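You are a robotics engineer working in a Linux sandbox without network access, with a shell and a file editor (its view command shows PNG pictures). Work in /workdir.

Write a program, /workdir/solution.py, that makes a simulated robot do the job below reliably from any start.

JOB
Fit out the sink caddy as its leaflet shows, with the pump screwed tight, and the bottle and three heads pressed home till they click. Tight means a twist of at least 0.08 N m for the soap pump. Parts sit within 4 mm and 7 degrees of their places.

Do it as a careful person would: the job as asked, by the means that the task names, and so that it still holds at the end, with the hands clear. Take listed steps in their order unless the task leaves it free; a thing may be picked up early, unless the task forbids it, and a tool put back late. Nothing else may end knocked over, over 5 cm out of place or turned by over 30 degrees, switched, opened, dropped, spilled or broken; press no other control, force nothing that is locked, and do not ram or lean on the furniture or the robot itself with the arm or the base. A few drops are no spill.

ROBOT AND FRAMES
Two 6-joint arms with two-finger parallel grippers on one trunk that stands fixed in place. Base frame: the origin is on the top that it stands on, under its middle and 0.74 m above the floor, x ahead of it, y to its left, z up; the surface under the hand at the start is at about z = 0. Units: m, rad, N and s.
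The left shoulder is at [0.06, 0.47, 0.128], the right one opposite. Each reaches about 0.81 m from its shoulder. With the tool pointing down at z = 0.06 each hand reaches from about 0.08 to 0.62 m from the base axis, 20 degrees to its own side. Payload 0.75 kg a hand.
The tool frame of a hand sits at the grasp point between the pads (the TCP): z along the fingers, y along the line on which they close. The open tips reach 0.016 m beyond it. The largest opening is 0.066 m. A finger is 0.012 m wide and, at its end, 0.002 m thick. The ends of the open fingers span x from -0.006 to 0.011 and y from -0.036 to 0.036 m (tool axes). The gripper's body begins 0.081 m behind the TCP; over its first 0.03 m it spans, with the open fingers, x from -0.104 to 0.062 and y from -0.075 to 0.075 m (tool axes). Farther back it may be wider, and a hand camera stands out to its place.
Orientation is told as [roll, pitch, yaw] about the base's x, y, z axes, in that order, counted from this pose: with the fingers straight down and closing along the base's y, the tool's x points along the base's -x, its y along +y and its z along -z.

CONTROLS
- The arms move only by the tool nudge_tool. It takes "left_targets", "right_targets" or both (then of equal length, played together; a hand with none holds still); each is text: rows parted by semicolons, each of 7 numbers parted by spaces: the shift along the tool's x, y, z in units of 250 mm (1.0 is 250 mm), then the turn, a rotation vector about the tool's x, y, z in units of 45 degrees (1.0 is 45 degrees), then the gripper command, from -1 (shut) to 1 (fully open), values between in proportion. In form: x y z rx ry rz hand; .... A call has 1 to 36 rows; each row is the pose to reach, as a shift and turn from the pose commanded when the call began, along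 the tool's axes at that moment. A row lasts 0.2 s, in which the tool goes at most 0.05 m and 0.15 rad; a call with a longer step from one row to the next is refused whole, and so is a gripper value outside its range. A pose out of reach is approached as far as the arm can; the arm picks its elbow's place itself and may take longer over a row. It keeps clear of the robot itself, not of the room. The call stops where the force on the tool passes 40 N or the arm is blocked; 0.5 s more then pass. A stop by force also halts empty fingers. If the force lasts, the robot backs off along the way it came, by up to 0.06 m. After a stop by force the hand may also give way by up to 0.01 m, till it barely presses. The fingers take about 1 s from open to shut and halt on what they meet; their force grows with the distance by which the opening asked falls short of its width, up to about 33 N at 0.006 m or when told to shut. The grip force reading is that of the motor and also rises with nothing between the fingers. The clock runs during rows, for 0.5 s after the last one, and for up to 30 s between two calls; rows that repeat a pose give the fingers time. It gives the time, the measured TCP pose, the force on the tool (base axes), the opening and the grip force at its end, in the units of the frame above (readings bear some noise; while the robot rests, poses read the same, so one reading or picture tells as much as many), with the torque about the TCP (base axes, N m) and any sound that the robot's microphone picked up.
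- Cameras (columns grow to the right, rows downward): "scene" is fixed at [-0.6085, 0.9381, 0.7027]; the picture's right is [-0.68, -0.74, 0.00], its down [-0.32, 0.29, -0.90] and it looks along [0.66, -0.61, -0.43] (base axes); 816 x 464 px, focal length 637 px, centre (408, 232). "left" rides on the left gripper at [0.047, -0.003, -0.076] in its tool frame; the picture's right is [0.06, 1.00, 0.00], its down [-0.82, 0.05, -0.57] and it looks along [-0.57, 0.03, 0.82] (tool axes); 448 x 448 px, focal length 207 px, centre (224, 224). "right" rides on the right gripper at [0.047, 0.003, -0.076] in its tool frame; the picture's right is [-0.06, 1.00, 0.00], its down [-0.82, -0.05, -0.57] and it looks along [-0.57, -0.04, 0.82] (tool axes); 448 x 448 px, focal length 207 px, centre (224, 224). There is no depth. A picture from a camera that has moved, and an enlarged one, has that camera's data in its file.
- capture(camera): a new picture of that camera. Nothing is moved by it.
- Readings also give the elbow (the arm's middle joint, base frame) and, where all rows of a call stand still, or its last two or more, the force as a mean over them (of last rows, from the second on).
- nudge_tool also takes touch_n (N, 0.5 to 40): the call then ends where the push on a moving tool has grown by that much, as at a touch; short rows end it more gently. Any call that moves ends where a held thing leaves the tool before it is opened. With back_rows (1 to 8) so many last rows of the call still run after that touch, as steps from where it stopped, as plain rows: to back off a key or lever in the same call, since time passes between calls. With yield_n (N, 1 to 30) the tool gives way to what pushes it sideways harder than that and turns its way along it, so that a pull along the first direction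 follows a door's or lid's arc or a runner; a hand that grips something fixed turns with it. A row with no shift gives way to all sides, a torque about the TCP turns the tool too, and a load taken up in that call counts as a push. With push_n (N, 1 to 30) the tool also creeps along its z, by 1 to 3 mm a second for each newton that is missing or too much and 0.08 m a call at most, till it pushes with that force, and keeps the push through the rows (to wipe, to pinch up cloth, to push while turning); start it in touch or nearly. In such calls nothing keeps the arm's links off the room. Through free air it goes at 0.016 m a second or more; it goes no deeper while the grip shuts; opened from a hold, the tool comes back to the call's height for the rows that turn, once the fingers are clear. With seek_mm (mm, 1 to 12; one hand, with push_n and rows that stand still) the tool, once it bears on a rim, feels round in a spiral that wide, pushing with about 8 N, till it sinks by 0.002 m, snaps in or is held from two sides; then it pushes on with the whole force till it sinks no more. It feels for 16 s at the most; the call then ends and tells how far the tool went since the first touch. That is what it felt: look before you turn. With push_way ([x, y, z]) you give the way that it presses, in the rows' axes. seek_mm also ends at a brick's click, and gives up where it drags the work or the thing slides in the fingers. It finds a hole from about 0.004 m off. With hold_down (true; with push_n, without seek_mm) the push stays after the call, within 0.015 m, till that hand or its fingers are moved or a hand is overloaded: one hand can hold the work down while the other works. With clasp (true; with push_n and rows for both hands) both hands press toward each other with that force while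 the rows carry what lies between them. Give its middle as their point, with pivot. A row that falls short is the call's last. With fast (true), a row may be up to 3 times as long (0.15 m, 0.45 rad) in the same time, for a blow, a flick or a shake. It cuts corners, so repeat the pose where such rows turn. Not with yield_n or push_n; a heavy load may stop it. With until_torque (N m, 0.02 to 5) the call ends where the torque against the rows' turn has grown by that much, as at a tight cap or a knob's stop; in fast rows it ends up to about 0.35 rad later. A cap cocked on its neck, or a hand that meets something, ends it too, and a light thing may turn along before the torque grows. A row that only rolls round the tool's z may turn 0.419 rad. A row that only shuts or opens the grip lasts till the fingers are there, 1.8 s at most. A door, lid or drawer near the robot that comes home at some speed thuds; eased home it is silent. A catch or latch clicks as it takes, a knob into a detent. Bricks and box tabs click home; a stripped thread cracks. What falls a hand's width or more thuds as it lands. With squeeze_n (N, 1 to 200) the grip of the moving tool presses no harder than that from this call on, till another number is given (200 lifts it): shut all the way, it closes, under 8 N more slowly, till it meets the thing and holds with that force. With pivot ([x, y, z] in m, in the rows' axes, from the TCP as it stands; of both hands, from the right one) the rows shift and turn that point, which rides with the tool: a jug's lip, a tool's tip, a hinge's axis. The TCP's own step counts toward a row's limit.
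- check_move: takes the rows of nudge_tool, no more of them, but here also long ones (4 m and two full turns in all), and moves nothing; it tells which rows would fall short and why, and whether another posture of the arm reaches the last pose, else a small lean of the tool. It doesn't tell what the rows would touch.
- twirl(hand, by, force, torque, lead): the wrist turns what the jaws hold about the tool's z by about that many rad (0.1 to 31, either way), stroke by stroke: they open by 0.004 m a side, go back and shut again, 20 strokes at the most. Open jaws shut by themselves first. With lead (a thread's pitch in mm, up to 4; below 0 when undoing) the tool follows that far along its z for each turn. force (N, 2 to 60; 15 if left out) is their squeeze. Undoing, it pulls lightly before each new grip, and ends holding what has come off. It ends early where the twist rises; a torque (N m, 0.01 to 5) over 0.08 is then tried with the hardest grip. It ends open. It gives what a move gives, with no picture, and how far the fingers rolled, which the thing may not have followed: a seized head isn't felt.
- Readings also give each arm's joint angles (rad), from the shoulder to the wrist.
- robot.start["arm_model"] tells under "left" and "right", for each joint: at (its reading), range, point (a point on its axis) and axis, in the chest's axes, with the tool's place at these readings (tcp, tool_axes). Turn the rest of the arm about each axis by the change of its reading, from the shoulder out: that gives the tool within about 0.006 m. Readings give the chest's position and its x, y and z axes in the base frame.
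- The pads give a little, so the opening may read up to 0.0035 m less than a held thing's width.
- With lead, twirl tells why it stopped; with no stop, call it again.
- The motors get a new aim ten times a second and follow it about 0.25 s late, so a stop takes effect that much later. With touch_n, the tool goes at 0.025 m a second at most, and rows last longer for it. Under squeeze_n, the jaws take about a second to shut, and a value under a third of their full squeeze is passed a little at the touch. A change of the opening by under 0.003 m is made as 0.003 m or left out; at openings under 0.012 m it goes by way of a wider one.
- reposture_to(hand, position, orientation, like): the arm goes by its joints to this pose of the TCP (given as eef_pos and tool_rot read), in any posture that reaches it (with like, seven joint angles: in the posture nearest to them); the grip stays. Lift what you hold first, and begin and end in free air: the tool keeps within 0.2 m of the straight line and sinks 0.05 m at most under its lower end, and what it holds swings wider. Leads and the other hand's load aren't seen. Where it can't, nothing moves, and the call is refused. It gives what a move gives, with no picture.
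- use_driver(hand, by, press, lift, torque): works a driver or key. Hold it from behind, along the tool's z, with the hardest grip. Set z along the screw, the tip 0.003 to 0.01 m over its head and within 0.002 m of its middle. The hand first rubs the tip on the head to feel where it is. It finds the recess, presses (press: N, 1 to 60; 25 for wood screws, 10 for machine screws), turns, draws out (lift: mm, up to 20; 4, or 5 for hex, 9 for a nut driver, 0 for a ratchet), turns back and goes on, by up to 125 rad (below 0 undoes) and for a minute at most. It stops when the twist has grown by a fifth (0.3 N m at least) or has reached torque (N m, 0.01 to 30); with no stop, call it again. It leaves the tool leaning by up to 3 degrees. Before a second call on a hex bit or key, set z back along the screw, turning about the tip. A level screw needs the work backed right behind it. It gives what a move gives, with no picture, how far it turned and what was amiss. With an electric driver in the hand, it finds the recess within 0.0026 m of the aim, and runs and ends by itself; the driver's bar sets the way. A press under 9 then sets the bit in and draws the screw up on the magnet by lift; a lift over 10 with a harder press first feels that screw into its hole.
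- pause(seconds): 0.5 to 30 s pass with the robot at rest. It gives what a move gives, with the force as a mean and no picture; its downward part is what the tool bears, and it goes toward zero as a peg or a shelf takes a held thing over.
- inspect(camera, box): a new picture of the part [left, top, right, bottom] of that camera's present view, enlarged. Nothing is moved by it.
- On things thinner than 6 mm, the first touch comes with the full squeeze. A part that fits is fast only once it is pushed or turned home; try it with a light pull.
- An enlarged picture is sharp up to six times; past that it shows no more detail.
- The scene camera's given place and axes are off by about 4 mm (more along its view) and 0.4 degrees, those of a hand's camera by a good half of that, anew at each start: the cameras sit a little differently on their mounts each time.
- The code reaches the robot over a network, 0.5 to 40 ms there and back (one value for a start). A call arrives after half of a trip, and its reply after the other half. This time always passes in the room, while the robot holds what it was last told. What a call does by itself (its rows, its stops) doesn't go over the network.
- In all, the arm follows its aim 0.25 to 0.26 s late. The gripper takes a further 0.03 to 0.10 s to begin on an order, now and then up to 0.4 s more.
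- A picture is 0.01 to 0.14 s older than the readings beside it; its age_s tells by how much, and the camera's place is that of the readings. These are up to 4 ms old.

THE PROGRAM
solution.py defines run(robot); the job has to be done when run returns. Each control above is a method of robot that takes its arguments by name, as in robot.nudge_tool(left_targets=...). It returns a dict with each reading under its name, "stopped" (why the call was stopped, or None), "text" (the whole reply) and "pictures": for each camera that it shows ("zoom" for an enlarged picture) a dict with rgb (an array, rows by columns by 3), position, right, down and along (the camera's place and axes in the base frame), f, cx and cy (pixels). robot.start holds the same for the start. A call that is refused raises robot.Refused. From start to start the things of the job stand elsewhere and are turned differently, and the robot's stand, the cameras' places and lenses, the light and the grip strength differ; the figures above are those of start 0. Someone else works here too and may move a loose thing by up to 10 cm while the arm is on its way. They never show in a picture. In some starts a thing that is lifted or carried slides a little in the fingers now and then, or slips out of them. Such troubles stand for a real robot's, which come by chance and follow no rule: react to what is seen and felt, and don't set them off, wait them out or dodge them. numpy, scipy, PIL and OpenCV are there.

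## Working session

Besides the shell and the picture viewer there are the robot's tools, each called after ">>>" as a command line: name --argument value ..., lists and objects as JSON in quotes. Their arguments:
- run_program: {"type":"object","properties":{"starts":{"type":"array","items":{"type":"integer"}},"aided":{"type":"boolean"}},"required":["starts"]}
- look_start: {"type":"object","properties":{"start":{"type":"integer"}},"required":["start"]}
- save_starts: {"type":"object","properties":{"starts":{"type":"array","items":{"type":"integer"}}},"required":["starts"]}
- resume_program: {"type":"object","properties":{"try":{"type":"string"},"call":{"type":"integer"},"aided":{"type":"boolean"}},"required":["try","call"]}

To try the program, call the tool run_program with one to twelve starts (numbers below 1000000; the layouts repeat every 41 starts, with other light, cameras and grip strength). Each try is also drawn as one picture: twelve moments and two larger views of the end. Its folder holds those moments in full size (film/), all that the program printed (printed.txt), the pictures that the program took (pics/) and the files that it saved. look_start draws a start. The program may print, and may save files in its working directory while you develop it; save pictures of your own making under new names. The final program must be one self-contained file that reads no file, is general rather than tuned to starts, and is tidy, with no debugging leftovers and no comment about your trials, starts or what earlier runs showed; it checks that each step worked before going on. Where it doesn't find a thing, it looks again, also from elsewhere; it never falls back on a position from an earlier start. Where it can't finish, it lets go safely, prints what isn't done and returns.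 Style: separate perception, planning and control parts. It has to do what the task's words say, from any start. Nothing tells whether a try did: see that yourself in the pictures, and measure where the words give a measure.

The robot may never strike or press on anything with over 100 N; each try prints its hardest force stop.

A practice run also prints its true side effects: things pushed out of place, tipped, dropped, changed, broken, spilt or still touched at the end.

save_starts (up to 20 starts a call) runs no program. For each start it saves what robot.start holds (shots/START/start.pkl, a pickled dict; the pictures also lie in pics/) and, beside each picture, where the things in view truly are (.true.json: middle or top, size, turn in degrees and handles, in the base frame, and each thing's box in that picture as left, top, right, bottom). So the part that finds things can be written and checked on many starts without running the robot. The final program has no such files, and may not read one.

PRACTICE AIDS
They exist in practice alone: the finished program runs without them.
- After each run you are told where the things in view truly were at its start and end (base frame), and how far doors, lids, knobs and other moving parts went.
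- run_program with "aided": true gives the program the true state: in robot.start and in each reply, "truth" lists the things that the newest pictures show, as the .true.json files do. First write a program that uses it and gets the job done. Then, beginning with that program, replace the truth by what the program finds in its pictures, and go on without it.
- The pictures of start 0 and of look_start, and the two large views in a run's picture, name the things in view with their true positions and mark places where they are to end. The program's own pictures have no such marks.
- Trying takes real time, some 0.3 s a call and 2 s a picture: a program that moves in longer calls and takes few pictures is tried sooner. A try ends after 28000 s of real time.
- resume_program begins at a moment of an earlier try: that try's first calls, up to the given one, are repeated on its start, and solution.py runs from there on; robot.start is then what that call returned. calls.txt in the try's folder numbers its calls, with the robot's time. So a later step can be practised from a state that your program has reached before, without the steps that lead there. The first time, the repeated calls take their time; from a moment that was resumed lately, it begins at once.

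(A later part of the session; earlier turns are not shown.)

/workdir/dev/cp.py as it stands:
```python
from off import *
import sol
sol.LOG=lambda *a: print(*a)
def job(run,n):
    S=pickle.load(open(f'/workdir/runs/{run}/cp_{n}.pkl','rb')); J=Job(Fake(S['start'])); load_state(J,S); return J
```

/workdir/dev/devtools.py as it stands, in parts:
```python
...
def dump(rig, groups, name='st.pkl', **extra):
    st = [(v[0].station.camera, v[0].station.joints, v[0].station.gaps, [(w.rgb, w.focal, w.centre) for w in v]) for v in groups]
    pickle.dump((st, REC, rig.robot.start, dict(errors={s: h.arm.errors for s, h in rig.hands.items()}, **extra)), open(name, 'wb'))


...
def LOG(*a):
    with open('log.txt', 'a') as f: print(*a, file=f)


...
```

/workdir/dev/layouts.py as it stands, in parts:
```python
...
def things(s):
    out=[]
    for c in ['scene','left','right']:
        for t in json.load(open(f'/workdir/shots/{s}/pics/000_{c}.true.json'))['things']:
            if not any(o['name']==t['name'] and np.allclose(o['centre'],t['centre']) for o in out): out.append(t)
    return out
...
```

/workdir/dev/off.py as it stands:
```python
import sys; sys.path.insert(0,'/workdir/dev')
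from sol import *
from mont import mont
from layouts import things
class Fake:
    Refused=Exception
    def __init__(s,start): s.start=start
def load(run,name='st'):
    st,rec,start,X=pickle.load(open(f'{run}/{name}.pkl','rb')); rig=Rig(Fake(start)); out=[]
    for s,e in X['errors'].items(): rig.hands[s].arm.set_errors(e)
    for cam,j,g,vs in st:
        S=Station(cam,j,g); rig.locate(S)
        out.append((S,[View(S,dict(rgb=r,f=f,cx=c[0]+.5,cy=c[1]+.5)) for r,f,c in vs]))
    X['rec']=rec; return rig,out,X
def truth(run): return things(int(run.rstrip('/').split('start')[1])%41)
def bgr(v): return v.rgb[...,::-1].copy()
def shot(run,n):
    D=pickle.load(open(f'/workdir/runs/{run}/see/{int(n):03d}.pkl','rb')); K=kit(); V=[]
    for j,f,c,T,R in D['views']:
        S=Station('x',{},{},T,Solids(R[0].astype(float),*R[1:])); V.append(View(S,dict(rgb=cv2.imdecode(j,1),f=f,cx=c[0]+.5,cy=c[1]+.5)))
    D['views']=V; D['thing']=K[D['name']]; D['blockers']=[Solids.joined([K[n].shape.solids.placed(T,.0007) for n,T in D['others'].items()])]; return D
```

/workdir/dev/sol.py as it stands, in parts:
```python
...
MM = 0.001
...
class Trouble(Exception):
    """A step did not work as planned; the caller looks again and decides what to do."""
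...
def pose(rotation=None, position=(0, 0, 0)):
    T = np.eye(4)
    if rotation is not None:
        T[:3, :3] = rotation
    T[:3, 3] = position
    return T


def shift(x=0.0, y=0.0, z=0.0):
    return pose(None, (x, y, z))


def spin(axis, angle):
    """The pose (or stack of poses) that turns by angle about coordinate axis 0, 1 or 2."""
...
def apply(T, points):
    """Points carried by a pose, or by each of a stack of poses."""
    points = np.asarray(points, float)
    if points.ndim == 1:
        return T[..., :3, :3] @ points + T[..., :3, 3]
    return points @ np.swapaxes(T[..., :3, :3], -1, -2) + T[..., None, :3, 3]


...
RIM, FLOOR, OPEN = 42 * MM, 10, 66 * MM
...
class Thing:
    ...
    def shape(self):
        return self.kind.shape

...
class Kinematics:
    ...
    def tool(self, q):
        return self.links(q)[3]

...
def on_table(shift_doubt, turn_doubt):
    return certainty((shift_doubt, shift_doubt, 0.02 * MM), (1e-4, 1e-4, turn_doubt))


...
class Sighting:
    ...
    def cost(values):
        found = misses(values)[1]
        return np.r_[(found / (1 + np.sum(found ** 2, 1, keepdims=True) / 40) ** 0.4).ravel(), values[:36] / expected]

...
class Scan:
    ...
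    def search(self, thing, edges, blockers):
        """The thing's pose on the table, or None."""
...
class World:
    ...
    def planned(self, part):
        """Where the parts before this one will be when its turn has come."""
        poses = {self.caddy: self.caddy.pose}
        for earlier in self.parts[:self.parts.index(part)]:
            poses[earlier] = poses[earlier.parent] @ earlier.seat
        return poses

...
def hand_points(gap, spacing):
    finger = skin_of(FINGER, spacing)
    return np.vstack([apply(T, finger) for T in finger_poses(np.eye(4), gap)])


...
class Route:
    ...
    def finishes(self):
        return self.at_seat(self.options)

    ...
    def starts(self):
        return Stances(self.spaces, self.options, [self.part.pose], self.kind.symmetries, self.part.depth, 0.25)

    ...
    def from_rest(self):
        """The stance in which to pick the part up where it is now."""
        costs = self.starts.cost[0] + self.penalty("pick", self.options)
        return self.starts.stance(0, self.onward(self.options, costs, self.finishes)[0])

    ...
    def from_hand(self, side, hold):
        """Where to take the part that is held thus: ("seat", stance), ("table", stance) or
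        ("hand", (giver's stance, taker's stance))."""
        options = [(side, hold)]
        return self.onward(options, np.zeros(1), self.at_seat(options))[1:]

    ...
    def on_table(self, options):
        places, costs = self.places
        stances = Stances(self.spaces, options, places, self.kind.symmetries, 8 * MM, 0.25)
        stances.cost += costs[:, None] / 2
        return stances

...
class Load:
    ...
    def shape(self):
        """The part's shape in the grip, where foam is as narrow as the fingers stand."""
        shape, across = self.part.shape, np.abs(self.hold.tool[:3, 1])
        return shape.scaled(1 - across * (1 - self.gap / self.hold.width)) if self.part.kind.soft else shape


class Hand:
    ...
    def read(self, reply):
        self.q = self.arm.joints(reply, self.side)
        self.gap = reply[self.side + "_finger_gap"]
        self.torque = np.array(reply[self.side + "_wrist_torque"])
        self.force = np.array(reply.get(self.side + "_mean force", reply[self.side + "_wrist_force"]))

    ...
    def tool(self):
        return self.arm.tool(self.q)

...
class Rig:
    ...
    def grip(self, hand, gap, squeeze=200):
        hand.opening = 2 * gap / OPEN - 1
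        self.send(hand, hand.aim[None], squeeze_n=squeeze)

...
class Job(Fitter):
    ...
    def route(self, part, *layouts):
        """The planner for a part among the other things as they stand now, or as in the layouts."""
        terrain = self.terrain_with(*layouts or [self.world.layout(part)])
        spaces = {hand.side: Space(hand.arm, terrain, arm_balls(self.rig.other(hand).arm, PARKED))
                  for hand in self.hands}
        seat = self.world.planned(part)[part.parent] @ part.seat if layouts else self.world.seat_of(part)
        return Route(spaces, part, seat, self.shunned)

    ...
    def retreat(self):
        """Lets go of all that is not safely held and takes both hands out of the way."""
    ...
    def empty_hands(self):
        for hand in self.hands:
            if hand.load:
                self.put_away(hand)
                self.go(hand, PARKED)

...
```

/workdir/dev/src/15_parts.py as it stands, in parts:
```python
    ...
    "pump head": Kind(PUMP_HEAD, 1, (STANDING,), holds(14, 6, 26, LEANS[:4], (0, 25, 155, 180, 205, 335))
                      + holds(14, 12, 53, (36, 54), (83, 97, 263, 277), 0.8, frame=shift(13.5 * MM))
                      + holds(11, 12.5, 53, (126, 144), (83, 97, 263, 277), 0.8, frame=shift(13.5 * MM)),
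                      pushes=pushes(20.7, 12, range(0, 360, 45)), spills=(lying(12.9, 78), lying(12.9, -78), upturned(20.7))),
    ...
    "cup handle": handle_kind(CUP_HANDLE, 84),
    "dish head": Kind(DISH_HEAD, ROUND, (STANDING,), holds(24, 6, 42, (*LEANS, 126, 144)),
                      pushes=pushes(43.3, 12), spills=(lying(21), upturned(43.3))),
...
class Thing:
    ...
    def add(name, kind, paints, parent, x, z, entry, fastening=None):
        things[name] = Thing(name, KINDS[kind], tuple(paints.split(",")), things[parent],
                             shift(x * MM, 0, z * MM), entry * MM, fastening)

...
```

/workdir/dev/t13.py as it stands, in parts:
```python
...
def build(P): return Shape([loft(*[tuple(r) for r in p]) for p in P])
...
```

```bash
cd /workdir && sed -i 's/(83, 97, 263, 277)/(78, 102, 258, 282)/' dev/src/15_parts.py && cat dev/build.py && cat > dev/x7.py <<'E'


# ---- dev: drop each part once while it is carried ----
class Dropper(Job):
    def __init__(s, robot):
        super().__init__(robot); s.dropped = set(); s.rng = np.random.default_rng(int(os.getcwd().split('start')[-1]) + int(os.getcwd().split('/')[-1][:3])); s.armed = False
        send = s.rig.send

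        def sending(hand, aims, **options):
            if s.armed and hand.load and len(aims) > 8:
                s.armed = False; send(hand, aims[:s.rng.integers(5, min(len(aims), 14))]); LOG('DROP', hand.load.part.name, hand.tool[:3, 3] * 1e3)
                s.rig.grip(hand, min(hand.gap + 8 * MM, OPEN)); s.rig.grip(hand, 0)
                raise Trouble('dropped on purpose')
            return send(hand, aims, **options)
        s.rig.send = sending

    def pick(s, part, stance):
        super().pick(part, stance)
        if part not in s.dropped:
            s.dropped.add(part); s.armed = s.rng.random() < (1 if 'head' in part.name or 'first' in part.name else 0.45)

    def finish(s, part):
        try:
            if part.parent.fitted or part.parent is s.world.caddy: super().finish(part)
        except Trouble as t:
            print('FAILED', t); LOG('FAILED', t); s.rig.robot.capture(camera='scene'); pickle.dump(s.rig.robot.truths, open('truths.pkl', 'wb')); s.retreat(); s.empty_hands()
            s.world.parts.remove(part)
            for q in [q for q in s.world.parts if q.parent is part or q.parent.parent is part]: s.world.parts.remove(q)


Job = Dropper
E
python3 dev/build.py dev/x7.py; cd dev;  python3 t41.py $(grep -m1 "CHECKPOINT first" ../runs/061_start26/log.txt | cut -d' ' -f4) | sed -n '/pump head/,/dish head/p'
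```

```text
import glob,sys,re
def source(final=False,extra=(),upto='99'):
    out=[]
    for f in [f for f in sorted(glob.glob('/workdir/dev/src/*.py')) if f.split('/')[-1][:2]<=upto]+list(extra):
        for l in open(f):
            if final and l.rstrip().endswith('#DEV'): continue
            out.append(l)
    return ''.join(out)
if __name__=='__main__':
    a=sys.argv[1:]
    if a==['final']: s=source(True)
    else: s=source(False,['/workdir/dev/devtools.py']+a)
    open('/workdir/solution.py','w').write(s); open('/workdir/dev/sol.py','w').write(source(False,['/workdir/dev/devtools.py']))
    compile(s,'solution.py','exec'); print(len(s.splitlines()),'lines')
2952 lines
pump head [-0.21  0.98  0.    0.01]
  pick ('left', 'lean', 36, 'slant -0.00', np.float64(1.74), 0.053, array([300., -95.,  20.])) 2.6
   table ('left', 'lean', 54, 'slant 0.00', np.float64(1.08), 0.053, array([352., 427.,  21.])) 1.0 1.7
  pick ('left', 'lean', 15, 'slant 0.00', np.float64(0.72), 0.026000000000000002, array([338., 430.,  20.])) 1.7
   seat ('left', 'lean', 15, 'slant 0.00', np.float64(0.2), 0.026000000000000002, array([ 32., 296., 143.])) 1.0 0.7
pump head [-0.21 -0.98  0.    0.01]
  pick ('left', 'lean', 36, 'slant 0.00', np.float64(2.11), 0.053, array([ 322., -109.,   20.])) 2.7
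   seat ('left', 'lean', 54, 'slant 0.00', np.float64(1.74), 0.053, array([ 39., 284., 144.])) 1.0 5.6
pump head [-0.    0.   -1.    0.02]
  FAIL no way was found to bring the pump head to its place
dish head [-1.    0.    0.    0.02]
```

```bash
cd /workdir/dev && cat > t42.py <<'E'
from cp import *
sol.LOG=lambda *a:0
J=job('061_start26',int(sys.argv[1])); W=J.world; p=W.things['pump head']
for q,T in W.planned(p).items(): q.pose=T; q.rider_of=q.parent
r=p.kind.spills[2]
p.pose=shift(.3,-.12)@spin(2,1)@r; R=J.route(p); u=np.flatnonzero(np.isfinite(R.starts.cost[0])); print(u)
print(np.isfinite(R.on_table([R.options[k] for k in u]).cost).sum(0))
for h in p.kind.holds:
        T=p.pose@h.tool
        if h.width>.05 and T[2,2]<-.3: print('   ',T[2].round(3), (apply(T,hand_points(round(h.gap,3),.006))[:,2].min()*1e3).round(1))
E
python3 t42.py $(grep -m1 "CHECKPOINT first" ../runs/061_start26/log.txt | cut -d' ' -f4) | head -8
```

```text
[ 61  65  66  70 132 135 136 139 140 143 144 147]
[0 0 0 0 0 0 0 0 0 0 0 0]
    [ 0.59  0.   -0.81  0.02] 2.9
    [ 0.81  0.   -0.59  0.02] 2.5
    [-0.81  0.   -0.59  0.02] 2.5
    [-0.59  0.   -0.81  0.02] 2.9
    [ 0.59  0.   -0.81  0.02] 2.9
    [ 0.81  0.   -0.59  0.02] 2.5
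```

```bash
cd /workdir/dev && cat >> t42.py <<'E'
print('--'); pl,c=R.places; print(len(pl), np.unique(pl[:,2,:3].round(2),axis=0,return_counts=True))
for k in u[:4]:
    h=R.options[k][1]
    for r in p.kind.spills[:2]:
        T=r@h.tool; print(k,T[2].round(2), (apply(T,hand_points(round(h.gap,3),.006))[:,2].min()*1e3).round(1))
E
python3 t42.py $(grep -m1 "CHECKPOINT first" ../runs/061_start26/log.txt | cut -d' ' -f4) | sed -n '/--/,$p'
```

```text
--
576 (array([[-0.21, -0.98,  0.  ],
       [-0.21,  0.98,  0.  ],
       [ 0.  ,  0.  ,  1.  ]]), array([192, 192, 192]))
61 [ 0.74  0.41 -0.54  0.02] -9.8
61 [-0.81  0.    0.59  0.  ] -53.8
65 [ 0.81  0.   -0.59  0.02] 2.9
65 [-0.74  0.41  0.54  0.  ] -72.0
66 [-0.74 -0.41 -0.54  0.02] -10.1
66 [0.81 0.   0.59 0.  ] -53.8
70 [-0.81 -0.   -0.59  0.02] 2.9
70 [ 0.74 -0.41  0.54  0.  ] -72.0
```

```bash
cd /workdir && sed -i 's/holds(14, 12, 53, (36, 54)/holds(14, 12, 53, (42, 48)/; s/holds(11, 12.5, 53, (126, 144)/holds(11, 12.5, 53, (132, 138)/; s/(\*LEANS, 126, 144)/(*LEANS, 126, 138)/' dev/src/15_parts.py; python3 dev/build.py dev/x7.py; cd dev;  python3 t41.py $(grep -m1 "CHECKPOINT first" ../runs/061_start26/log.txt | cut -d' ' -f4) | sed -n '/pump head/,/cup head/p' | sed 's/np.float64//g'
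```

```text
2952 lines
pump head [-0.21  0.98  0.    0.01]
  pick ('left', 'lean', 42, 'slant -0.00', (1.79), 0.053, array([301., -94.,  19.])) 2.9
   table ('left', 'lean', 48, 'slant 0.00', (1.0), 0.053, array([247., 391.,  22.])) 1.0 2.1
  pick ('left', 'lean', 15, 'slant 0.00', (0.72), 0.026000000000000002, array([233., 395.,  20.])) 1.8
   seat ('left', 'lean', 15, 'slant 0.00', (0.2), 0.026000000000000002, array([ 32., 296., 143.])) 1.0 0.9
pump head [-0.21 -0.98  0.    0.01]
  pick ('left', 'lean', 42, 'slant 0.00', (2.01), 0.053, array([ 323., -109.,   19.])) 3.0
   seat ('left', 'lean', 48, 'slant 0.00', (1.57), 0.053, array([ 39., 285., 145.])) 1.0 6.4
pump head [-0.    0.   -1.    0.02]
  pick ('right', 'lean', 42, 'slant 0.00', (1.72), 0.053, array([ 301., -134.,   19.])) 7.5
   table ('right', 'lean', 48, 'slant 0.00', (2.27), 0.053, array([ 282., -109.,   18.])) 0.0 6.1
  pick ('left', 'lean', 48, 'slant 0.00', (1.83), 0.053, array([264., -99.,  18.])) 3.2
   seat ('left', 'lean', 42, 'slant 0.00', (1.42), 0.053, array([ 40., 286., 146.])) 1.0 1.9
dish head [-1.    0.    0.    0.02]
  pick ('left', 'lean', 48, 'slant 0.00', (0.35), 0.042, array([315., -96.,  25.])) 0.5
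   seat ('left', 'lean', 42, 'slant -0.00', (0.44), 0.042, array([202., 247., 133.])) 1.0 0.4
dish head [-0.    0.   -1.    0.04]
  pick ('right', 'lean', 54, 'slant 0.00', (0.32), 0.042, array([ 296., -117.,   23.])) 2.7
   table ('right', 'lean', 36, 'slant 0.00', (0.67), 0.042, array([239., -36.,  26.])) 0.0 2.0
  pick ('left', 'lean', 48, 'slant 0.00', (0.32), 0.042, array([246., -32.,  25.])) 0.6
   seat ('left', 'lean', 42, 'slant -0.00', (0.44), 0.042, array([202., 247., 133.])) 1.0 0.4
cup head [-0.    0.   -1.    0.06]
```

>>> run_program --starts '[28,29,30,31,32,33]' --aided true

```text
start 28: the program ran to its end; ended at 3913 s after 3227 calls; force stops 0; side effects: none; picture: runs/062_start28/film.png
truly, at the start (base frame, m): sink caddy middle [0.386, -0.056, 0.021], turned -110.0 degrees; caddy divider middle [0.421, 0.241, 0.032], turned -92.0 degrees; caddy divider middle [0.419, 0.196, 0.032], turned -92.0 degrees; washing-up pad middle [0.249, 0.366, 0.013], turned -177.0 degrees; washing-up pad middle [0.148, 0.243, 0.013], turned -2.0 degrees; washing-up pad middle [0.476, 0.367, 0.013], turned 145.0 degrees; dish brush handle middle [0.369, -0.389, 0.054], turned -113.0 degrees; cup brush handle middle [0.457, -0.409, 0.064], turned -66.0 degrees; dish soap bottle middle [0.128, -0.108, 0.027], turned -55.0 degrees; soap pump middle [0.138, 0.094, 0.017], turned 47.0 degrees; pump head middle [0.236, -0.19, 0.011], turned 85.0 degrees; dish brush head middle [0.44, -0.313, 0.022], turned -141.0 degrees; cup brush head middle [0.229, -0.307, 0.02], turned -119.0 degrees; packing block middle [0.419, 0.196, 0.034], turned -92.0 degrees; caddy leaflet middle [0.608, -0.03, 0.133], turned -92.0 degrees
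truly, at the end (base frame, m): sink caddy middle [0.386, -0.056, 0.021], turned -110.0 degrees; caddy divider middle [0.388, -0.051, 0.038], turned -110.0 degrees; caddy divider middle [0.423, 0.059, 0.044], turned 67.0 degrees; washing-up pad middle [0.404, -0.001, 0.053], turned 73.0 degrees; washing-up pad middle [0.394, -0.032, 0.053], turned 80.0 degrees; washing-up pad middle [0.383, -0.068, 0.053], turned 71.0 degrees; dish brush handle middle [0.366, -0.114, 0.064], turned -27.0 degrees; cup brush handle middle [0.346, -0.166, 0.074], turned -36.0 degrees; dish soap bottle middle [0.254, -0.002, 0.048], turned 89.0 degrees; soap pump middle [0.138, 0.094, 0.017], turned 47.0 degrees; pump head middle [0.236, -0.19, 0.011], turned 85.0 degrees; dish brush head middle [0.359, -0.123, 0.132], turned -69.0 degrees; packing block middle [0.419, 0.198, 0.034], turned -91.0 degrees
Trying again: dropped on purpose.
Trying again: the first divider was not found.
Trying again: the first divider was not found.
Trying again: the first divider was not found.
Trying again: the first divider was not found.
Trying again: the first divider was not found.
FAILED the first divider could not be fitted
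Trying again: dropped on purpose.
Trying again: the bottle has slipped out of the fingers.
Trying again: the bottle does not go in.
Trying again: the bottle does not go in.
Trying again: the bottle does not go in.
Trying again: the bottle does not go in.
FAILED the bottle could not be fitted
Trying again: dropped on purpose.
Trying again: dropped on purpose.
Trying again: the dish head was not found.
Trying again: the dish head was not found.
Trying again: the dish head was not found.
Trying again: the dish head was not found.
Trying again: the dish head was not found.
FAILED the dish head could not be fitted
Trying again: dropped on purpose.
Trying again: the cup head was not found.
Trying again: the cup head was not found.
Trying again: the cup head was not found.
Trying again: the cup head was not found.
Trying again: the cup head was not found.
FAILED the cup head could not be fitted
Trying again: dropped on purpose.
Trying again: the blue pad in the hand is not where it was expected.
Trying again: the yellow pad does not sit right yet.
All parts are fitted.
thud thud

start 29: the program ran to its end; ended at 3560 s after 2980 calls; force stops 0; side effects: none; picture: runs/062_start29/film.png
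truly, at the start (base frame, m): sink caddy middle [0.299, -0.067, 0.021], turned -92.0 degrees; caddy divider middle [0.36, 0.295, 0.032], turned -90.0 degrees; caddy divider middle [0.36, 0.25, 0.032], turned -90.0 degrees; washing-up pad middle [0.41, 0.114, 0.013], turned -65.0 degrees; washing-up pad middle [0.192, 0.107, 0.013], turned -43.0 degrees; washing-up pad middle [0.386, 0.395, 0.013], turned -44.0 degrees; dish brush handle middle [0.394, -0.25, 0.054], turned -89.0 degrees; cup brush handle middle [0.275, -0.417, 0.064], turned -92.0 degrees; dish soap bottle middle [0.405, 0.015, 0.027], turned -106.0 degrees; soap pump middle [0.103, 0.256, 0.017], turned -78.0 degrees; pump head middle [0.068, 0.058, 0.011], turned 94.0 degrees; dish brush head middle [0.141, -0.024, 0.022], turned -162.0 degrees; cup brush head middle [0.112, -0.147, 0.02], turned 170.0 degrees; packing block middle [0.36, 0.25, 0.034], turned -90.0 degrees; caddy leaflet middle [0.564, -0.096, 0.133], turned -89.0 degrees
truly, at the end (base frame, m): sink caddy middle [0.299, -0.066, 0.021], turned -92.0 degrees; caddy divider middle [0.299, -0.062, 0.038], turned -92.0 degrees; caddy divider middle [0.383, 0.031, 0.002], turned 163.0 degrees; washing-up pad middle [0.299, -0.003, 0.053], turned 88.0 degrees; washing-up pad middle [0.301, -0.032, 0.053], turned 88.0 degrees; washing-up pad middle [0.293, -0.095, 0.091], turned 134.0 degrees; dish brush handle middle [0.296, -0.128, 0.064], turned -36.0 degrees; cup brush handle middle [0.294, -0.184, 0.074], turned -54.0 degrees; dish soap bottle middle [0.2, 0.243, 0.048], turned -92.0 degrees; soap pump middle [0.103, 0.256, 0.017], turned -78.0 degrees; pump head middle [0.068, 0.058, 0.011], turned 94.0 degrees; dish brush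 head middle [0.33, -0.083, 0.061], turned 87.0 degrees; cup brush head middle [0.294, -0.184, 0.155], turned -128.0 degrees; packing block middle [0.382, 0.221, 0.034], turned -91.0 degrees
Trying again: dropped on purpose.
Trying again: the first divider was not found.
Trying again: the first divider was not found.
Trying again: the first divider was not found.
Trying again: the first divider was not found.
Trying again: the first divider was not found.
FAILED the first divider could not be fitted
Trying again: the bottle is not where it was expected.
Trying again: the fingers met something on their way in.
Trying again: the bottle in the hand is not where it was expected.
Trying again: the bottle in the hand is not where it was expected.
Trying again: dropped on purpose.
Trying again: the bottle is not where it was expected.
FAILED the bottle could not be fitted
Trying again: dropped on purpose.
Trying again: the dish head was not found.
Trying again: the dish head was not found.
Trying again: the dish head was not found.
Trying again: the dish head was not found.
Trying again: the dish head was not found.
FAILED the dish head could not be fitted
Trying again: dropped on purpose.
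Trying again: dropped on purpose.
Trying again: the yellow pad does not sit right yet.
Trying again: the red pad does not sit right yet.
Trying again: the fingers did not get hold of the red pad.
Trying again: the red pad is not where it was expected.
All parts are fitted.
thud thud, thud snap thud

start 30: the program ran to its end; ended at 3010 s after 2380 calls; force stops 0; side effects: none; picture: runs/062_start30/film.png
truly, at the start (base frame, m): sink caddy middle [0.345, -0.055, 0.021], turned -80.0 degrees; caddy divider middle [0.41, 0.345, 0.032], turned -90.0 degrees; caddy divider middle [0.41, 0.3, 0.032], turned -90.0 degrees; washing-up pad middle [0.618, 0.263, 0.013], turned 79.0 degrees; washing-up pad middle [0.227, 0.28, 0.013], turned 23.0 degrees; washing-up pad middle [0.138, -0.057, 0.013], turned 81.0 degrees; dish brush handle middle [0.406, -0.253, 0.054], turned -89.0 degrees; cup brush handle middle [0.398, -0.311, 0.064], turned -93.0 degrees; dish soap bottle middle [0.104, 0.154, 0.027], turned 6.0 degrees; soap pump middle [0.341, 0.492, 0.017], turned -48.0 degrees; pump head middle [0.192, -0.187, 0.011], turned -143.0 degrees; dish brush head middle [0.272, -0.306, 0.022], turned -22.0 degrees; cup brush head middle [0.475, -0.326, 0.02], turned 67.0 degrees; packing block middle [0.41, 0.3, 0.034], turned -90.0 degrees; caddy leaflet middle [0.576, -0.026, 0.133], turned -96.0 degrees
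truly, at the end (base frame, m): sink caddy middle [0.344, -0.055, 0.021], turned -80.0 degrees; caddy divider middle [0.344, -0.05, 0.038], turned -80.0 degrees; caddy divider middle [0.338, -0.015, 0.038], turned -80.0 degrees; washing-up pad middle [0.335, 0.001, 0.053], turned -80.0 degrees; washing-up pad middle [0.341, -0.033, 0.053], turned 100.0 degrees; washing-up pad middle [0.345, -0.066, 0.053], turned -78.0 degrees; dish brush handle middle [0.433, -0.165, 0.013], turned -159.0 degrees; cup brush handle middle [0.42, -0.204, 0.029], turned -111.0 degrees; dish soap bottle middle [0.325, 0.057, 0.058], turned 10.0 degrees; soap pump middle [0.325, 0.057, 0.083], turned -145.0 degrees; pump head middle [0.188, 0.063, 0.011], turned -27.0 degrees; dish brush head middle [0.272, -0.306, 0.022], turned -22.0 degrees; cup brush head middle [0.475, -0.326, 0.02], turned 67.0 degrees; packing block middle [0.41, 0.3, 0.034], turned -90.0 degrees
Trying again: dropped on purpose.
Trying again: dropped on purpose.
Trying again: dropped on purpose.
Trying again: dropped on purpose.
Trying again: the pump head does not go in.
Trying again: the pump head does not go in.
Trying again: the pump head does not go in.
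Trying again: the pump head does not go in.
Trying again: the pump head does not go in.
FAILED the pump head could not be fitted
Trying again: dropped on purpose.
Trying again: no way was found to bring the dish handle to its place.
Trying again: no way was found to bring the dish handle to its place.
Trying again: no way was found to bring the dish handle to its place.
Trying again: no way was found to bring the dish handle to its place.
Trying again: no way was found to bring the dish handle to its place.
FAILED the dish handle could not be fitted
Trying again: dropped on purpose.
Trying again: the cup handle was not found.
Trying again: no way was found to bring the cup handle to its place.
Trying again: no way was found to bring the cup handle to its place.
Trying again: no way was found to bring the cup handle to its place.
Trying again: no way was found to bring the cup handle to its place.
FAILED the cup handle could not be fitted
Trying again: dropped on purpose.
Trying again: the blue pad in the hand is not where it was expected.
Trying again: dropped on purpose.
All parts are fitted.
thud snap pop snap thud

start 31: the program ran to its end; ended at 4365 s after 3592 calls; force stops 0; side effects: none; picture: runs/062_start31/film.png
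truly, at the start (base frame, m): sink caddy middle [0.325, -0.107, 0.021], turned -95.0 degrees; caddy divider middle [0.382, 0.242, 0.032], turned -90.0 degrees; caddy divider middle [0.382, 0.197, 0.032], turned -90.0 degrees; washing-up pad middle [0.072, 0.152, 0.013], turned -74.0 degrees; washing-up pad middle [0.295, 0.335, 0.013], turned -88.0 degrees; washing-up pad middle [0.197, 0.23, 0.013], turned -145.0 degrees; dish brush handle middle [0.426, -0.329, 0.054], turned -62.0 degrees; cup brush handle middle [0.361, -0.39, 0.064], turned -61.0 degrees; dish soap bottle middle [0.176, 0.046, 0.027], turned 77.0 degrees; soap pump middle [0.3, 0.109, 0.017], turned -35.0 degrees; pump head middle [0.222, -0.217, 0.011], turned 14.0 degrees; dish brush head middle [0.188, -0.069, 0.022], turned 76.0 degrees; cup brush head middle [0.53, -0.393, 0.02], turned -9.0 degrees; packing block middle [0.382, 0.197, 0.034], turned -90.0 degrees; caddy leaflet middle [0.561, -0.084, 0.133], turned -89.0 degrees
truly, at the end (base frame, m): sink caddy middle [0.325, -0.107, 0.021], turned -95.0 degrees; caddy divider middle [0.325, -0.103, 0.038], turned 85.0 degrees; caddy divider middle [0.356, -0.074, 0.045], turned -5.0 degrees; washing-up pad middle [0.327, -0.053, 0.053], turned 85.0 degrees; washing-up pad middle [0.324, -0.087, 0.053], turned -95.0 degrees; washing-up pad middle [0.325, -0.119, 0.053], turned -95.0 degrees; dish brush handle middle [0.32, -0.169, 0.064], turned 9.0 degrees; cup brush handle middle [0.184, -0.378, 0.012], turned -140.0 degrees; dish soap bottle middle [0.335, 0.005, 0.058], turned 175.0 degrees; soap pump middle [0.335, 0.005, 0.083], turned -180.0 degrees; pump head middle [0.278, -0.007, 0.01], turned 85.0 degrees; dish brush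 head middle [0.32, -0.169, 0.127], turned 143.0 degrees; cup brush head middle [0.53, -0.393, 0.02], turned -9.0 degrees; packing block middle [0.382, 0.197, 0.034], turned -90.0 degrees
Trying again: dropped on purpose.
Trying again: the first divider was not found.
Trying again: the first divider was not found.
Trying again: the first divider was not found.
Trying again: the first divider was not found.
Trying again: the first divider was not found.
FAILED the first divider could not be fitted
Trying again: dropped on purpose.
Trying again: dropped on purpose.
Trying again: dropped on purpose.
Trying again: the fingers did not get hold of the pump head.
Trying again: the fingers did not get hold of the pump head.
Trying again: no way was found to bring the pump head to its place.
Trying again: no way was found to bring the pump head to its place.
FAILED the pump head could not be fitted
Trying again: dropped on purpose.
Trying again: no way was found to bring the cup handle to its place.
Trying again: no way was found to bring the cup handle to its place.
Trying again: no way was found to bring the cup handle to its place.
Trying again: no way was found to bring the cup handle to its place.
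Trying again: no way was found to bring the cup handle to its place.
FAILED the cup handle could not be fitted
Trying again: the dish head is not where it was expected.
Trying again: the blue pad does not sit right yet.
Trying again: the blue pad does not sit right yet.
Trying again: dropped on purpose.
Trying again: the yellow pad does not sit right yet.
Trying again: the yellow pad does not sit right yet.
Trying again: the yellow pad does not sit right yet.
Trying again: the yellow pad does not sit right yet.
Trying again: the yellow pad does not sit right yet.
FAILED the yellow pad could not be fitted
Trying again: the blue pad is not where it was expected.
All parts are fitted.
snap snap

start 32: the program ran to its end; ended at 3955 s after 3220 calls; force stops 0; side effects: caddy cup head on the floor; picture: runs/062_start32/film.png
truly, at the start (base frame, m): sink caddy middle [0.279, -0.095, 0.021], turned -97.0 degrees; caddy divider middle [0.43, 0.281, 0.032], turned -85.0 degrees; caddy divider middle [0.434, 0.236, 0.032], turned -85.0 degrees; washing-up pad middle [0.03, 0.205, 0.013], turned 129.0 degrees; washing-up pad middle [0.416, 0.085, 0.043], turned 65.0 degrees; dish brush handle middle [0.381, -0.202, 0.054], turned -93.0 degrees; cup brush handle middle [0.499, -0.292, 0.064], turned -74.0 degrees; dish soap bottle middle [0.314, 0.12, 0.027], turned -11.0 degrees; soap pump middle [0.413, -0.015, 0.017], turned -65.0 degrees; pump head middle [0.456, -0.117, 0.011], turned 158.0 degrees; dish brush head middle [0.328, -0.405, 0.022], turned 39.0 degrees; cup brush head middle [0.178, -0.314, 0.02], turned -29.0 degrees; packing block middle [0.434, 0.236, 0.034], turned -85.0 degrees; caddy leaflet middle [0.613, 0.004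, 0.133], turned -88.0 degrees
truly, at the end (base frame, m): sink caddy middle [0.279, -0.094, 0.021], turned -96.0 degrees; caddy divider middle [0.279, -0.089, 0.038], turned -96.0 degrees; caddy divider middle [0.283, -0.054, 0.038], turned -96.0 degrees; washing-up pad middle [0.285, -0.036, 0.053], turned 84.0 degrees; washing-up pad middle [0.282, -0.073, 0.053], turned 85.0 degrees; washing-up pad middle [0.279, -0.107, 0.053], turned -96.0 degrees; dish brush handle middle [0.272, -0.155, 0.064], turned -157.0 degrees; cup brush handle middle [0.265, -0.211, 0.074], turned 136.0 degrees; dish soap bottle middle [0.291, 0.018, 0.058], turned 82.0 degrees; soap pump middle [0.291, 0.018, 0.083], turned -126.0 degrees; pump head middle [0.494, -0.078, 0.013], turned 7.0 degrees; dish brush head middle [0.272, -0.155, 0.127], turned 140.0 degrees; packing block middle [0.434, 0.235, 0.034], turned -85.0 degrees
Trying again: dropped on purpose.
Trying again: the first divider does not go in.
Trying again: dropped on purpose.
Trying again: the bottle has slipped out of the fingers.
Trying again: stopped in row 12 (left hand): the held thing left the tool; the commanded pose is now the measured one.
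Trying again: dropped on purpose.
Trying again: dropped on purpose.
Trying again: no way was found to bring the pump head to its place.
Trying again: no way was found to bring the pump head to its place.
Trying again: no way was found to bring the pump head to its place.
Trying again: no way was found to bring the pump head to its place.
Trying again: no way was found to bring the pump head to its place.
FAILED the pump head could not be fitted
Trying again: dropped on purpose.
Trying again: the cup handle in the hand is not where it was expected.
Trying again: dropped on purpose.
Trying again: dropped on purpose.
Trying again: the cup head was not found.
Trying again: the cup head was not found.
Trying again: the cup head was not found.
Trying again: the cup head was not found.
Trying again: the cup head was not found.
FAILED the cup head could not be fitted
Trying again: dropped on purpose.
Trying again: the blue pad is not where it was expected.
Trying again: the arm cannot go all the way to the part.
Trying again: the arm fell short of a pose.
Trying again: the arm fell short of a pose.
Trying again: dropped on purpose.
Trying again: the red pad does not sit right yet.
All parts are fitted.
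snap pop snap pop snap thud snap thud thud, thud

start 33: the program ran to its end; ended at 4502 s after 3850 calls; force stops 0; side effects: none; picture: runs/062_start33/film.png
truly, at the start (base frame, m): sink caddy middle [0.341, -0.079, 0.021], turned -98.0 degrees; caddy divider middle [0.298, 0.216, 0.032], turned -83.0 degrees; caddy divider middle [0.303, 0.172, 0.032], turned -83.0 degrees; washing-up pad middle [0.338, 0.304, 0.013], turned 5.0 degrees; washing-up pad middle [0.082, 0.3, 0.013], turned -18.0 degrees; washing-up pad middle [0.177, 0.104, 0.013], turned 114.0 degrees; dish brush handle middle [0.386, -0.268, 0.054], turned -81.0 degrees; cup brush handle middle [0.406, -0.428, 0.064], turned -114.0 degrees; dish soap bottle middle [0.152, -0.09, 0.027], turned -16.0 degrees; soap pump middle [0.233, 0.341, 0.017], turned 73.0 degrees; pump head middle [0.201, -0.275, 0.011], turned 20.0 degrees; dish brush head middle [0.22, -0.216, 0.022], turned 2.0 degrees; cup brush head middle [0.28, -0.372, 0.02], turned 148.0 degrees; packing block middle [0.303, 0.172, 0.034], turned -83.0 degrees; caddy leaflet middle [0.543, -0.17, 0.133], turned -89.0 degrees
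truly, at the end (base frame, m): sink caddy middle [0.341, -0.079, 0.021], turned -98.0 degrees; caddy divider middle [0.405, 0.139, 0.002], turned 0.0 degrees; caddy divider middle [0.341, 0.072, 0.044], turned 86.0 degrees; washing-up pad middle [0.347, -0.025, 0.053], turned 81.0 degrees; washing-up pad middle [0.344, -0.052, 0.053], turned 85.0 degrees; washing-up pad middle [0.34, -0.091, 0.053], turned 82.0 degrees; dish brush handle middle [0.332, -0.141, 0.064], turned -79.0 degrees; cup brush handle middle [0.324, -0.196, 0.074], turned -163.0 degrees; dish soap bottle middle [0.203, -0.033, 0.048], turned -1.0 degrees; soap pump middle [0.233, 0.341, 0.017], turned 73.0 degrees; pump head middle [0.201, -0.275, 0.011], turned 20.0 degrees; dish brush head middle [-0.078, -0.315, 0.021], turned -131.0 degrees; cup brush head middle [0.324, -0.196, 0.155], turned -151.0 degrees; packing block middle [0.303, 0.173, 0.034], turned -84.0 degrees; caddy leaflet middle [0.543, -0.17, 0.133], turned -89.0 degrees
Trying again: dropped on purpose.
Trying again: the first divider was not found.
Trying again: no way was found to bring the first divider to its place.
Trying again: no way was found to bring the first divider to its place.
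Trying again: no way was found to bring the first divider to its place.
Trying again: no way was found to bring the first divider to its place.
FAILED the first divider could not be fitted
Trying again: dropped on purpose.
Trying again: no way was found to bring the second divider to its place.
Trying again: no way was found to bring the second divider to its place.
Trying again: no way was found to bring the second divider to its place.
Trying again: no way was found to bring the second divider to its place.
Trying again: no way was found to bring the second divider to its place.
FAILED the second divider could not be fitted
Trying again: dropped on purpose.
Trying again: the bottle does not go in.
Trying again: the bottle does not go in.
Trying again: the bottle does not go in.
Trying again: the bottle does not go in.
Trying again: the bottle does not go in.
FAILED the bottle could not be fitted
Trying again: dropped on purpose.
Trying again: the cup handle in the hand is not where it was expected.
Trying again: dropped on purpose.
Trying again: the dish head was not found.
Trying again: the dish head was not found.
Trying again: the dish head was not found.
Trying again: the dish head was not found.
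Trying again: the dish head was not found.
FAILED the dish head could not be fitted
Trying again: dropped on purpose.
Trying again: dropped on purpose.
Trying again: the blue pad is not where it was expected.
Trying again: dropped on purpose.
Trying again: the yellow pad does not sit right yet.
Trying again: the yellow pad does not sit right yet.
Trying again: the red pad does not sit right yet.
Trying again: the red pad does not sit right yet.
Trying again: the red pad does not sit right yet.
All parts are fitted.
snap
```

```bash
cd /workdir
cat > dev/drops.py <<'E'
import sys,glob,pickle,re,numpy as np
N={'first divider':'caddy divider','second divider':'caddy divider','bottle':'dish soap bottle','pump':'soap pump','pump head':'pump head','dish handle':'dish brush handle','cup handle':'cup brush handle','dish head':'dish brush head','cup head':'cup brush head'}
for run in sorted(glob.glob('/workdir/runs/%03d_start*'%int(sys.argv[1]))):
    L=open(run+'/log.txt').read(); TT=pickle.load(open(run+'/truths.pkl','rb')); print(run.split('/')[-1])
    for m in re.finditer(r'DROP ([a-z ]+) \[(.*)\]\n(?:.*\n)*?TROUBLE (\d+)',L):
        name,p,n=m[1],np.array(m[2].split(),float)/1e3,int(m[3]); rest=L[m.end():]
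        e=re.search(r'CHECKPOINT (?!%s|picked|released)'%name,rest); seg=rest[:e.start()] if e else rest
        c=re.search(r'CHECKPOINT %s (\d+)'%name,seg); n2=int(c[1]) if c else n+50
        C=[t for k,T in TT if n+12<k<=n2 for t in T if t['name']==N.get(name,'washing-up pad')][::-1]
        t=min(C,key=lambda t:round(np.linalg.norm(np.array(t['centre'][:2])-p[:2]),2) if N.get(name) in(None,'caddy divider') else 0,default=None)
        print('  %-14s cp %4d from %s ->'%(name,n2,(p*1e3).round().astype(int)),t and (t['centre'],t['tilt']),'FAILED' if 'FAILED' in seg else 'ok',seg.count('TROUBLE'))
E
python3 dev/drops.py 62
```

```text
062_start28
  first divider  cp  245 from [421  88 143] -> ([0.421, 0.058, 0.044], 90) FAILED 5
  bottle         cp  908 from [227 -50  90] -> ([0.311, -0.59, 0.027], 90) FAILED 5
  cup handle     cp 1399 from [ 390 -228  143] -> ([0.394, -0.228, 0.064], 0) ok 0
  dish head      cp 1579 from [ 360 -118  197] -> ([0.361, -0.123, 0.134], 27) FAILED 5
  cup head       cp 2180 from [ 277 -284  125] -> ([0.124, -0.78, 0.017], 89) FAILED 5
  blue pad       cp 2782 from [302 258  57] -> ([0.267, 0.365, 0.265], 59) ok 1
062_start29
  first divider  cp  246 from [341  46 137] -> ([0.353, 0.04, 0.07], 23) FAILED 5
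  bottle         cp 1282 from [210 -69 139] -> ([0.173, -0.014, 0.027], 90) FAILED 1
  dish head      cp 1569 from [269 -85 167] -> ([0.305, -0.091, 0.062], 85) FAILED 5
  cup head       cp 2173 from [ 181 -144  168] -> None ok 0
  yellow pad     cp 2446 from [220 116 258] -> ([0.187, 0.027, 0.013], 90) ok 1
062_start30
  first divider  cp  191 from [330 -15 118] -> ([0.338, -0.015, 0.038], 0) ok 0
  second divider cp  270 from [426 305 147] -> ([0.497, 0.316, 0.002], 90) ok 0
  bottle         cp  425 from [244  97 170] -> ([0.23, -0.05, 0.027], 90) ok 0
  pump head      cp  690 from [256 -44 126] -> ([0.278, -0.066, 0.011], 180) FAILED 5
  dish handle    cp 1064 from [ 395 -221  138] -> ([0.423, -0.167, 0.013], 90) FAILED 5
  cup handle     cp 1452 from [ 380 -228  147] -> ([0.42, -0.204, 0.029], 74) FAILED 5
  blue pad       cp 1893 from [565 284 313] -> ([0.443, 0.242, 0.285], 15) ok 1
  red pad        cp 2257 from [177 -61  92] -> ([0.15, -0.054, 0.013], 90) ok 0
062_start31
  first divider  cp  248 from [339 -36 129] -> ([0.349, -0.037, 0.07], 1) FAILED 5
  bottle         cp  898 from [184  43  74] -> ([0.22, 0.03, 0.027], 90) ok 0
  pump head      cp 1222 from [ 265 -137  124] -> ([0.264, -0.042, 0.01], 90) FAILED 5
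  dish head      cp 1291 from [ 347 -315   60] -> ([0.333, -0.326, 0.02], 71) ok 0
  cup handle     cp 1924 from [ 343 -290  143] -> ([0.184, -0.378, 0.012], 92) FAILED 5
  yellow pad     cp 2903 from [284 146  95] -> ([0.232, 0.123, 0.013], 90) FAILED 5
062_start32
  first divider  cp  350 from [280 -57 116] -> ([0.288, -0.056, 0.061], 12) ok 1
  bottle         cp  527 from [140 227  58] -> ([0.095, 0.245, 0.027], 90) ok 2
  pump           cp  797 from [304  60 172] -> ([0.344, 0.199, 0.017], 90) FAILED 6
  pump head      cp 1006 from [407 -52 105] -> ([0.494, -0.078, 0.013], 90) FAILED 5
  cup handle     cp 1385 from [ 468 -267  119] -> ([0.31, -0.473, 0.27], 3) ok 1
  dish head      cp 1580 from [ 344 -309  109] -> ([0.344, -0.309, 0.022], 0) ok 0
  cup head       cp 1755 from [ 188 -269  128] -> ([0.003, -0.305, -0.72], 90) FAILED 5
  blue pad       cp 2363 from [ 89 209  82] -> ([0.1, 0.32, 0.233], 17) ok 1
  red pad        cp 3026 from [297 -79 202] -> ([0.282, -0.073, 0.053], 180) ok 1
062_start33
  first divider  cp  303 from [332  59 146] -> ([0.336, 0.08, 0.057], 60) FAILED 5
  second divider cp  852 from [345 129 165] -> ([0.333, 0.073, 0.044], 90) FAILED 5
  bottle         cp 1451 from [184 -82  89] -> ([0.101, -0.128, 0.027], 90) FAILED 5
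  cup handle     cp 1905 from [ 344 -229  156] -> ([0.31, -0.472, 0.274], 2) ok 1
  dish head      cp 2202 from [ 265 -179  139] -> ([-0.078, -0.315, 0.021], 92) FAILED 5
  cup head       cp 2803 from [ 315 -322   77] -> ([0.194, -0.397, 0.02], 90) ok 0
  blue pad       cp 2982 from [366 280  88] -> ([0.402, 0.367, 0.253], 11) ok 1
  yellow pad     cp 3310 from [154 176  89] -> ([0.143, 0.18, 0.013], 90) ok 2
```

```bash
cd /workdir/dev && cat > chain.py <<'E'
from cp import *
import time
def show(s): return '%s lean %d slant %.2f cost %.2f w %d at %s'%(s.side,round(np.degrees(np.arccos(-s.tool[2,2]))),s.tool[2,1],s.cost,s.hold.width*1e3,(s.tool[:3,3]*1e3).round())
def chain(J,p,quiet=False):
    keep=p.pose,p.rider_of; say=(lambda *a:0) if quiet else print; n=0
    try:
      for _ in range(4):
        t=time.time(); s=J.route(p).from_rest(); say('  pick',show(s),round(time.time()-t,1)); side,hold=s.side,s.hold; p.pose=p.rider_of=None; n+=1
        for _ in range(3):
            t=time.time(); purpose,s=J.route(p).from_hand(side,hold)
            if purpose!='hand': break
            say('  hand',show(s[0]),show(s[1]),round(time.time()-t,1)); side,hold=s[1].side,s[1].hold; n+=1
        say('  ',purpose,show(s),round(s.place[2,2],1),round(time.time()-t,1))
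        if purpose=='seat': break
        p.pose=s.place
      else: n=0
    except Trouble as e: say('  FAIL',e); n=0
    p.pose,p.rider_of=keep; return n
sol.LOG=lambda *a:0
if __name__=='__main__':
  for a in sys.argv[1:]:
    run,n,name=a.split(':'); J=job(run,int(n)); p=J.world.things[name]; print(a,(apply(p.pose,p.shape.centre)*1e3).round(),p.pose[:3,2].round(2)); R=J.route(p)
    print('   starts',[(s[0],round(np.degrees(np.arccos(-h.tool[2,2])))) for (s,h),c in zip(R.options,R.starts.cost[0]) if np.isfinite(c)],'finishes',np.isfinite(R.finishes.cost).sum()); chain(J,p)
E
python3 chain.py "062_start30:1064:dish handle" "062_start31:1924:cup handle" "062_start32:1006:pump head" "062_start31:1222:pump head" "062_start30:690:pump head" "062_start33:852:second divider"; grep -A32 "DROP pump head" ../runs/062_start31/log.txt | grep -v confirm | cut -c1-130
```

```text
062_start30:1064:dish handle [ 417. -166.   13.] [-0.13  0.99 -0.  ]
   starts [] finishes 27
  FAIL no way was found to bring the dish handle to its place
062_start31:1924:cup handle [ 178. -378.   13.] [-0.63  0.77 -0.  ]
   starts [] finishes 19
  FAIL no way was found to bring the cup handle to its place
062_start32:1006:pump head [494. -77.  10.] [-0.14  0.99  0.  ]
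   starts [] finishes 75
  FAIL no way was found to bring the pump head to its place
062_start31:1222:pump head [260. -41.  10.] [ 0.99 -0.12  0.  ]
   starts [] finishes 60
  FAIL no way was found to bring the pump head to its place
062_start30:690:pump head [272. -65.  10.] [-0.  0.  1.]
   starts [('l', 42), ('l', 42), ('r', 42), ('r', 48), ('r', 42)] finishes 63
  pick right lean 42 slant -0.00 cost 1.04 w 53 at [264. -68.  23.] 4.0
   table right lean 42 slant 0.00 cost 1.07 w 53 at [106. 135.  23.] 1.0 3.0
  pick left lean 0 slant 0.00 cost 0.70 w 26 at [107. 152.  20.] 1.6
   seat left lean 1 slant -0.02 cost 0.08 w 26 at [320.  58. 142.] 1.0 1.0
062_start33:852:second divider [ 720. -430.    2.] [-0.  1. -0.]
   starts [] finishes 31
  FAIL no way was found to bring the second divider to its place
DROP pump head [ 264.8  -137.    124.46]
TROUBLE 1108 dropped on purpose
   seek first divider None
      candidate pump head [[260.24 -40.72  10.09]] 83 0.88 0.71
      candidate pump head [[264.45 -41.48  10.09]] 67 0.75 0.4
   seek pump head [260.24 -40.72  10.09]
   seek first divider None
CHECKPOINT pump head 1222 t 1462.9 cpu 152
   pick right lean 0 up 0.0 cost 0.01 [182.37 -65.76  30.02]
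  [52] dish head sup 0.71 seen 196 moved [-0.2 -0.  -0. ] mm [-0.  -0.   3.5] deg
   call 1225 check_move None {'every row is in reach': ''}
  [53] dish head sup 0.72 seen 194 moved [-0.1 -0.3 -0. ] mm [-0.  -0.  -4.5] deg
```

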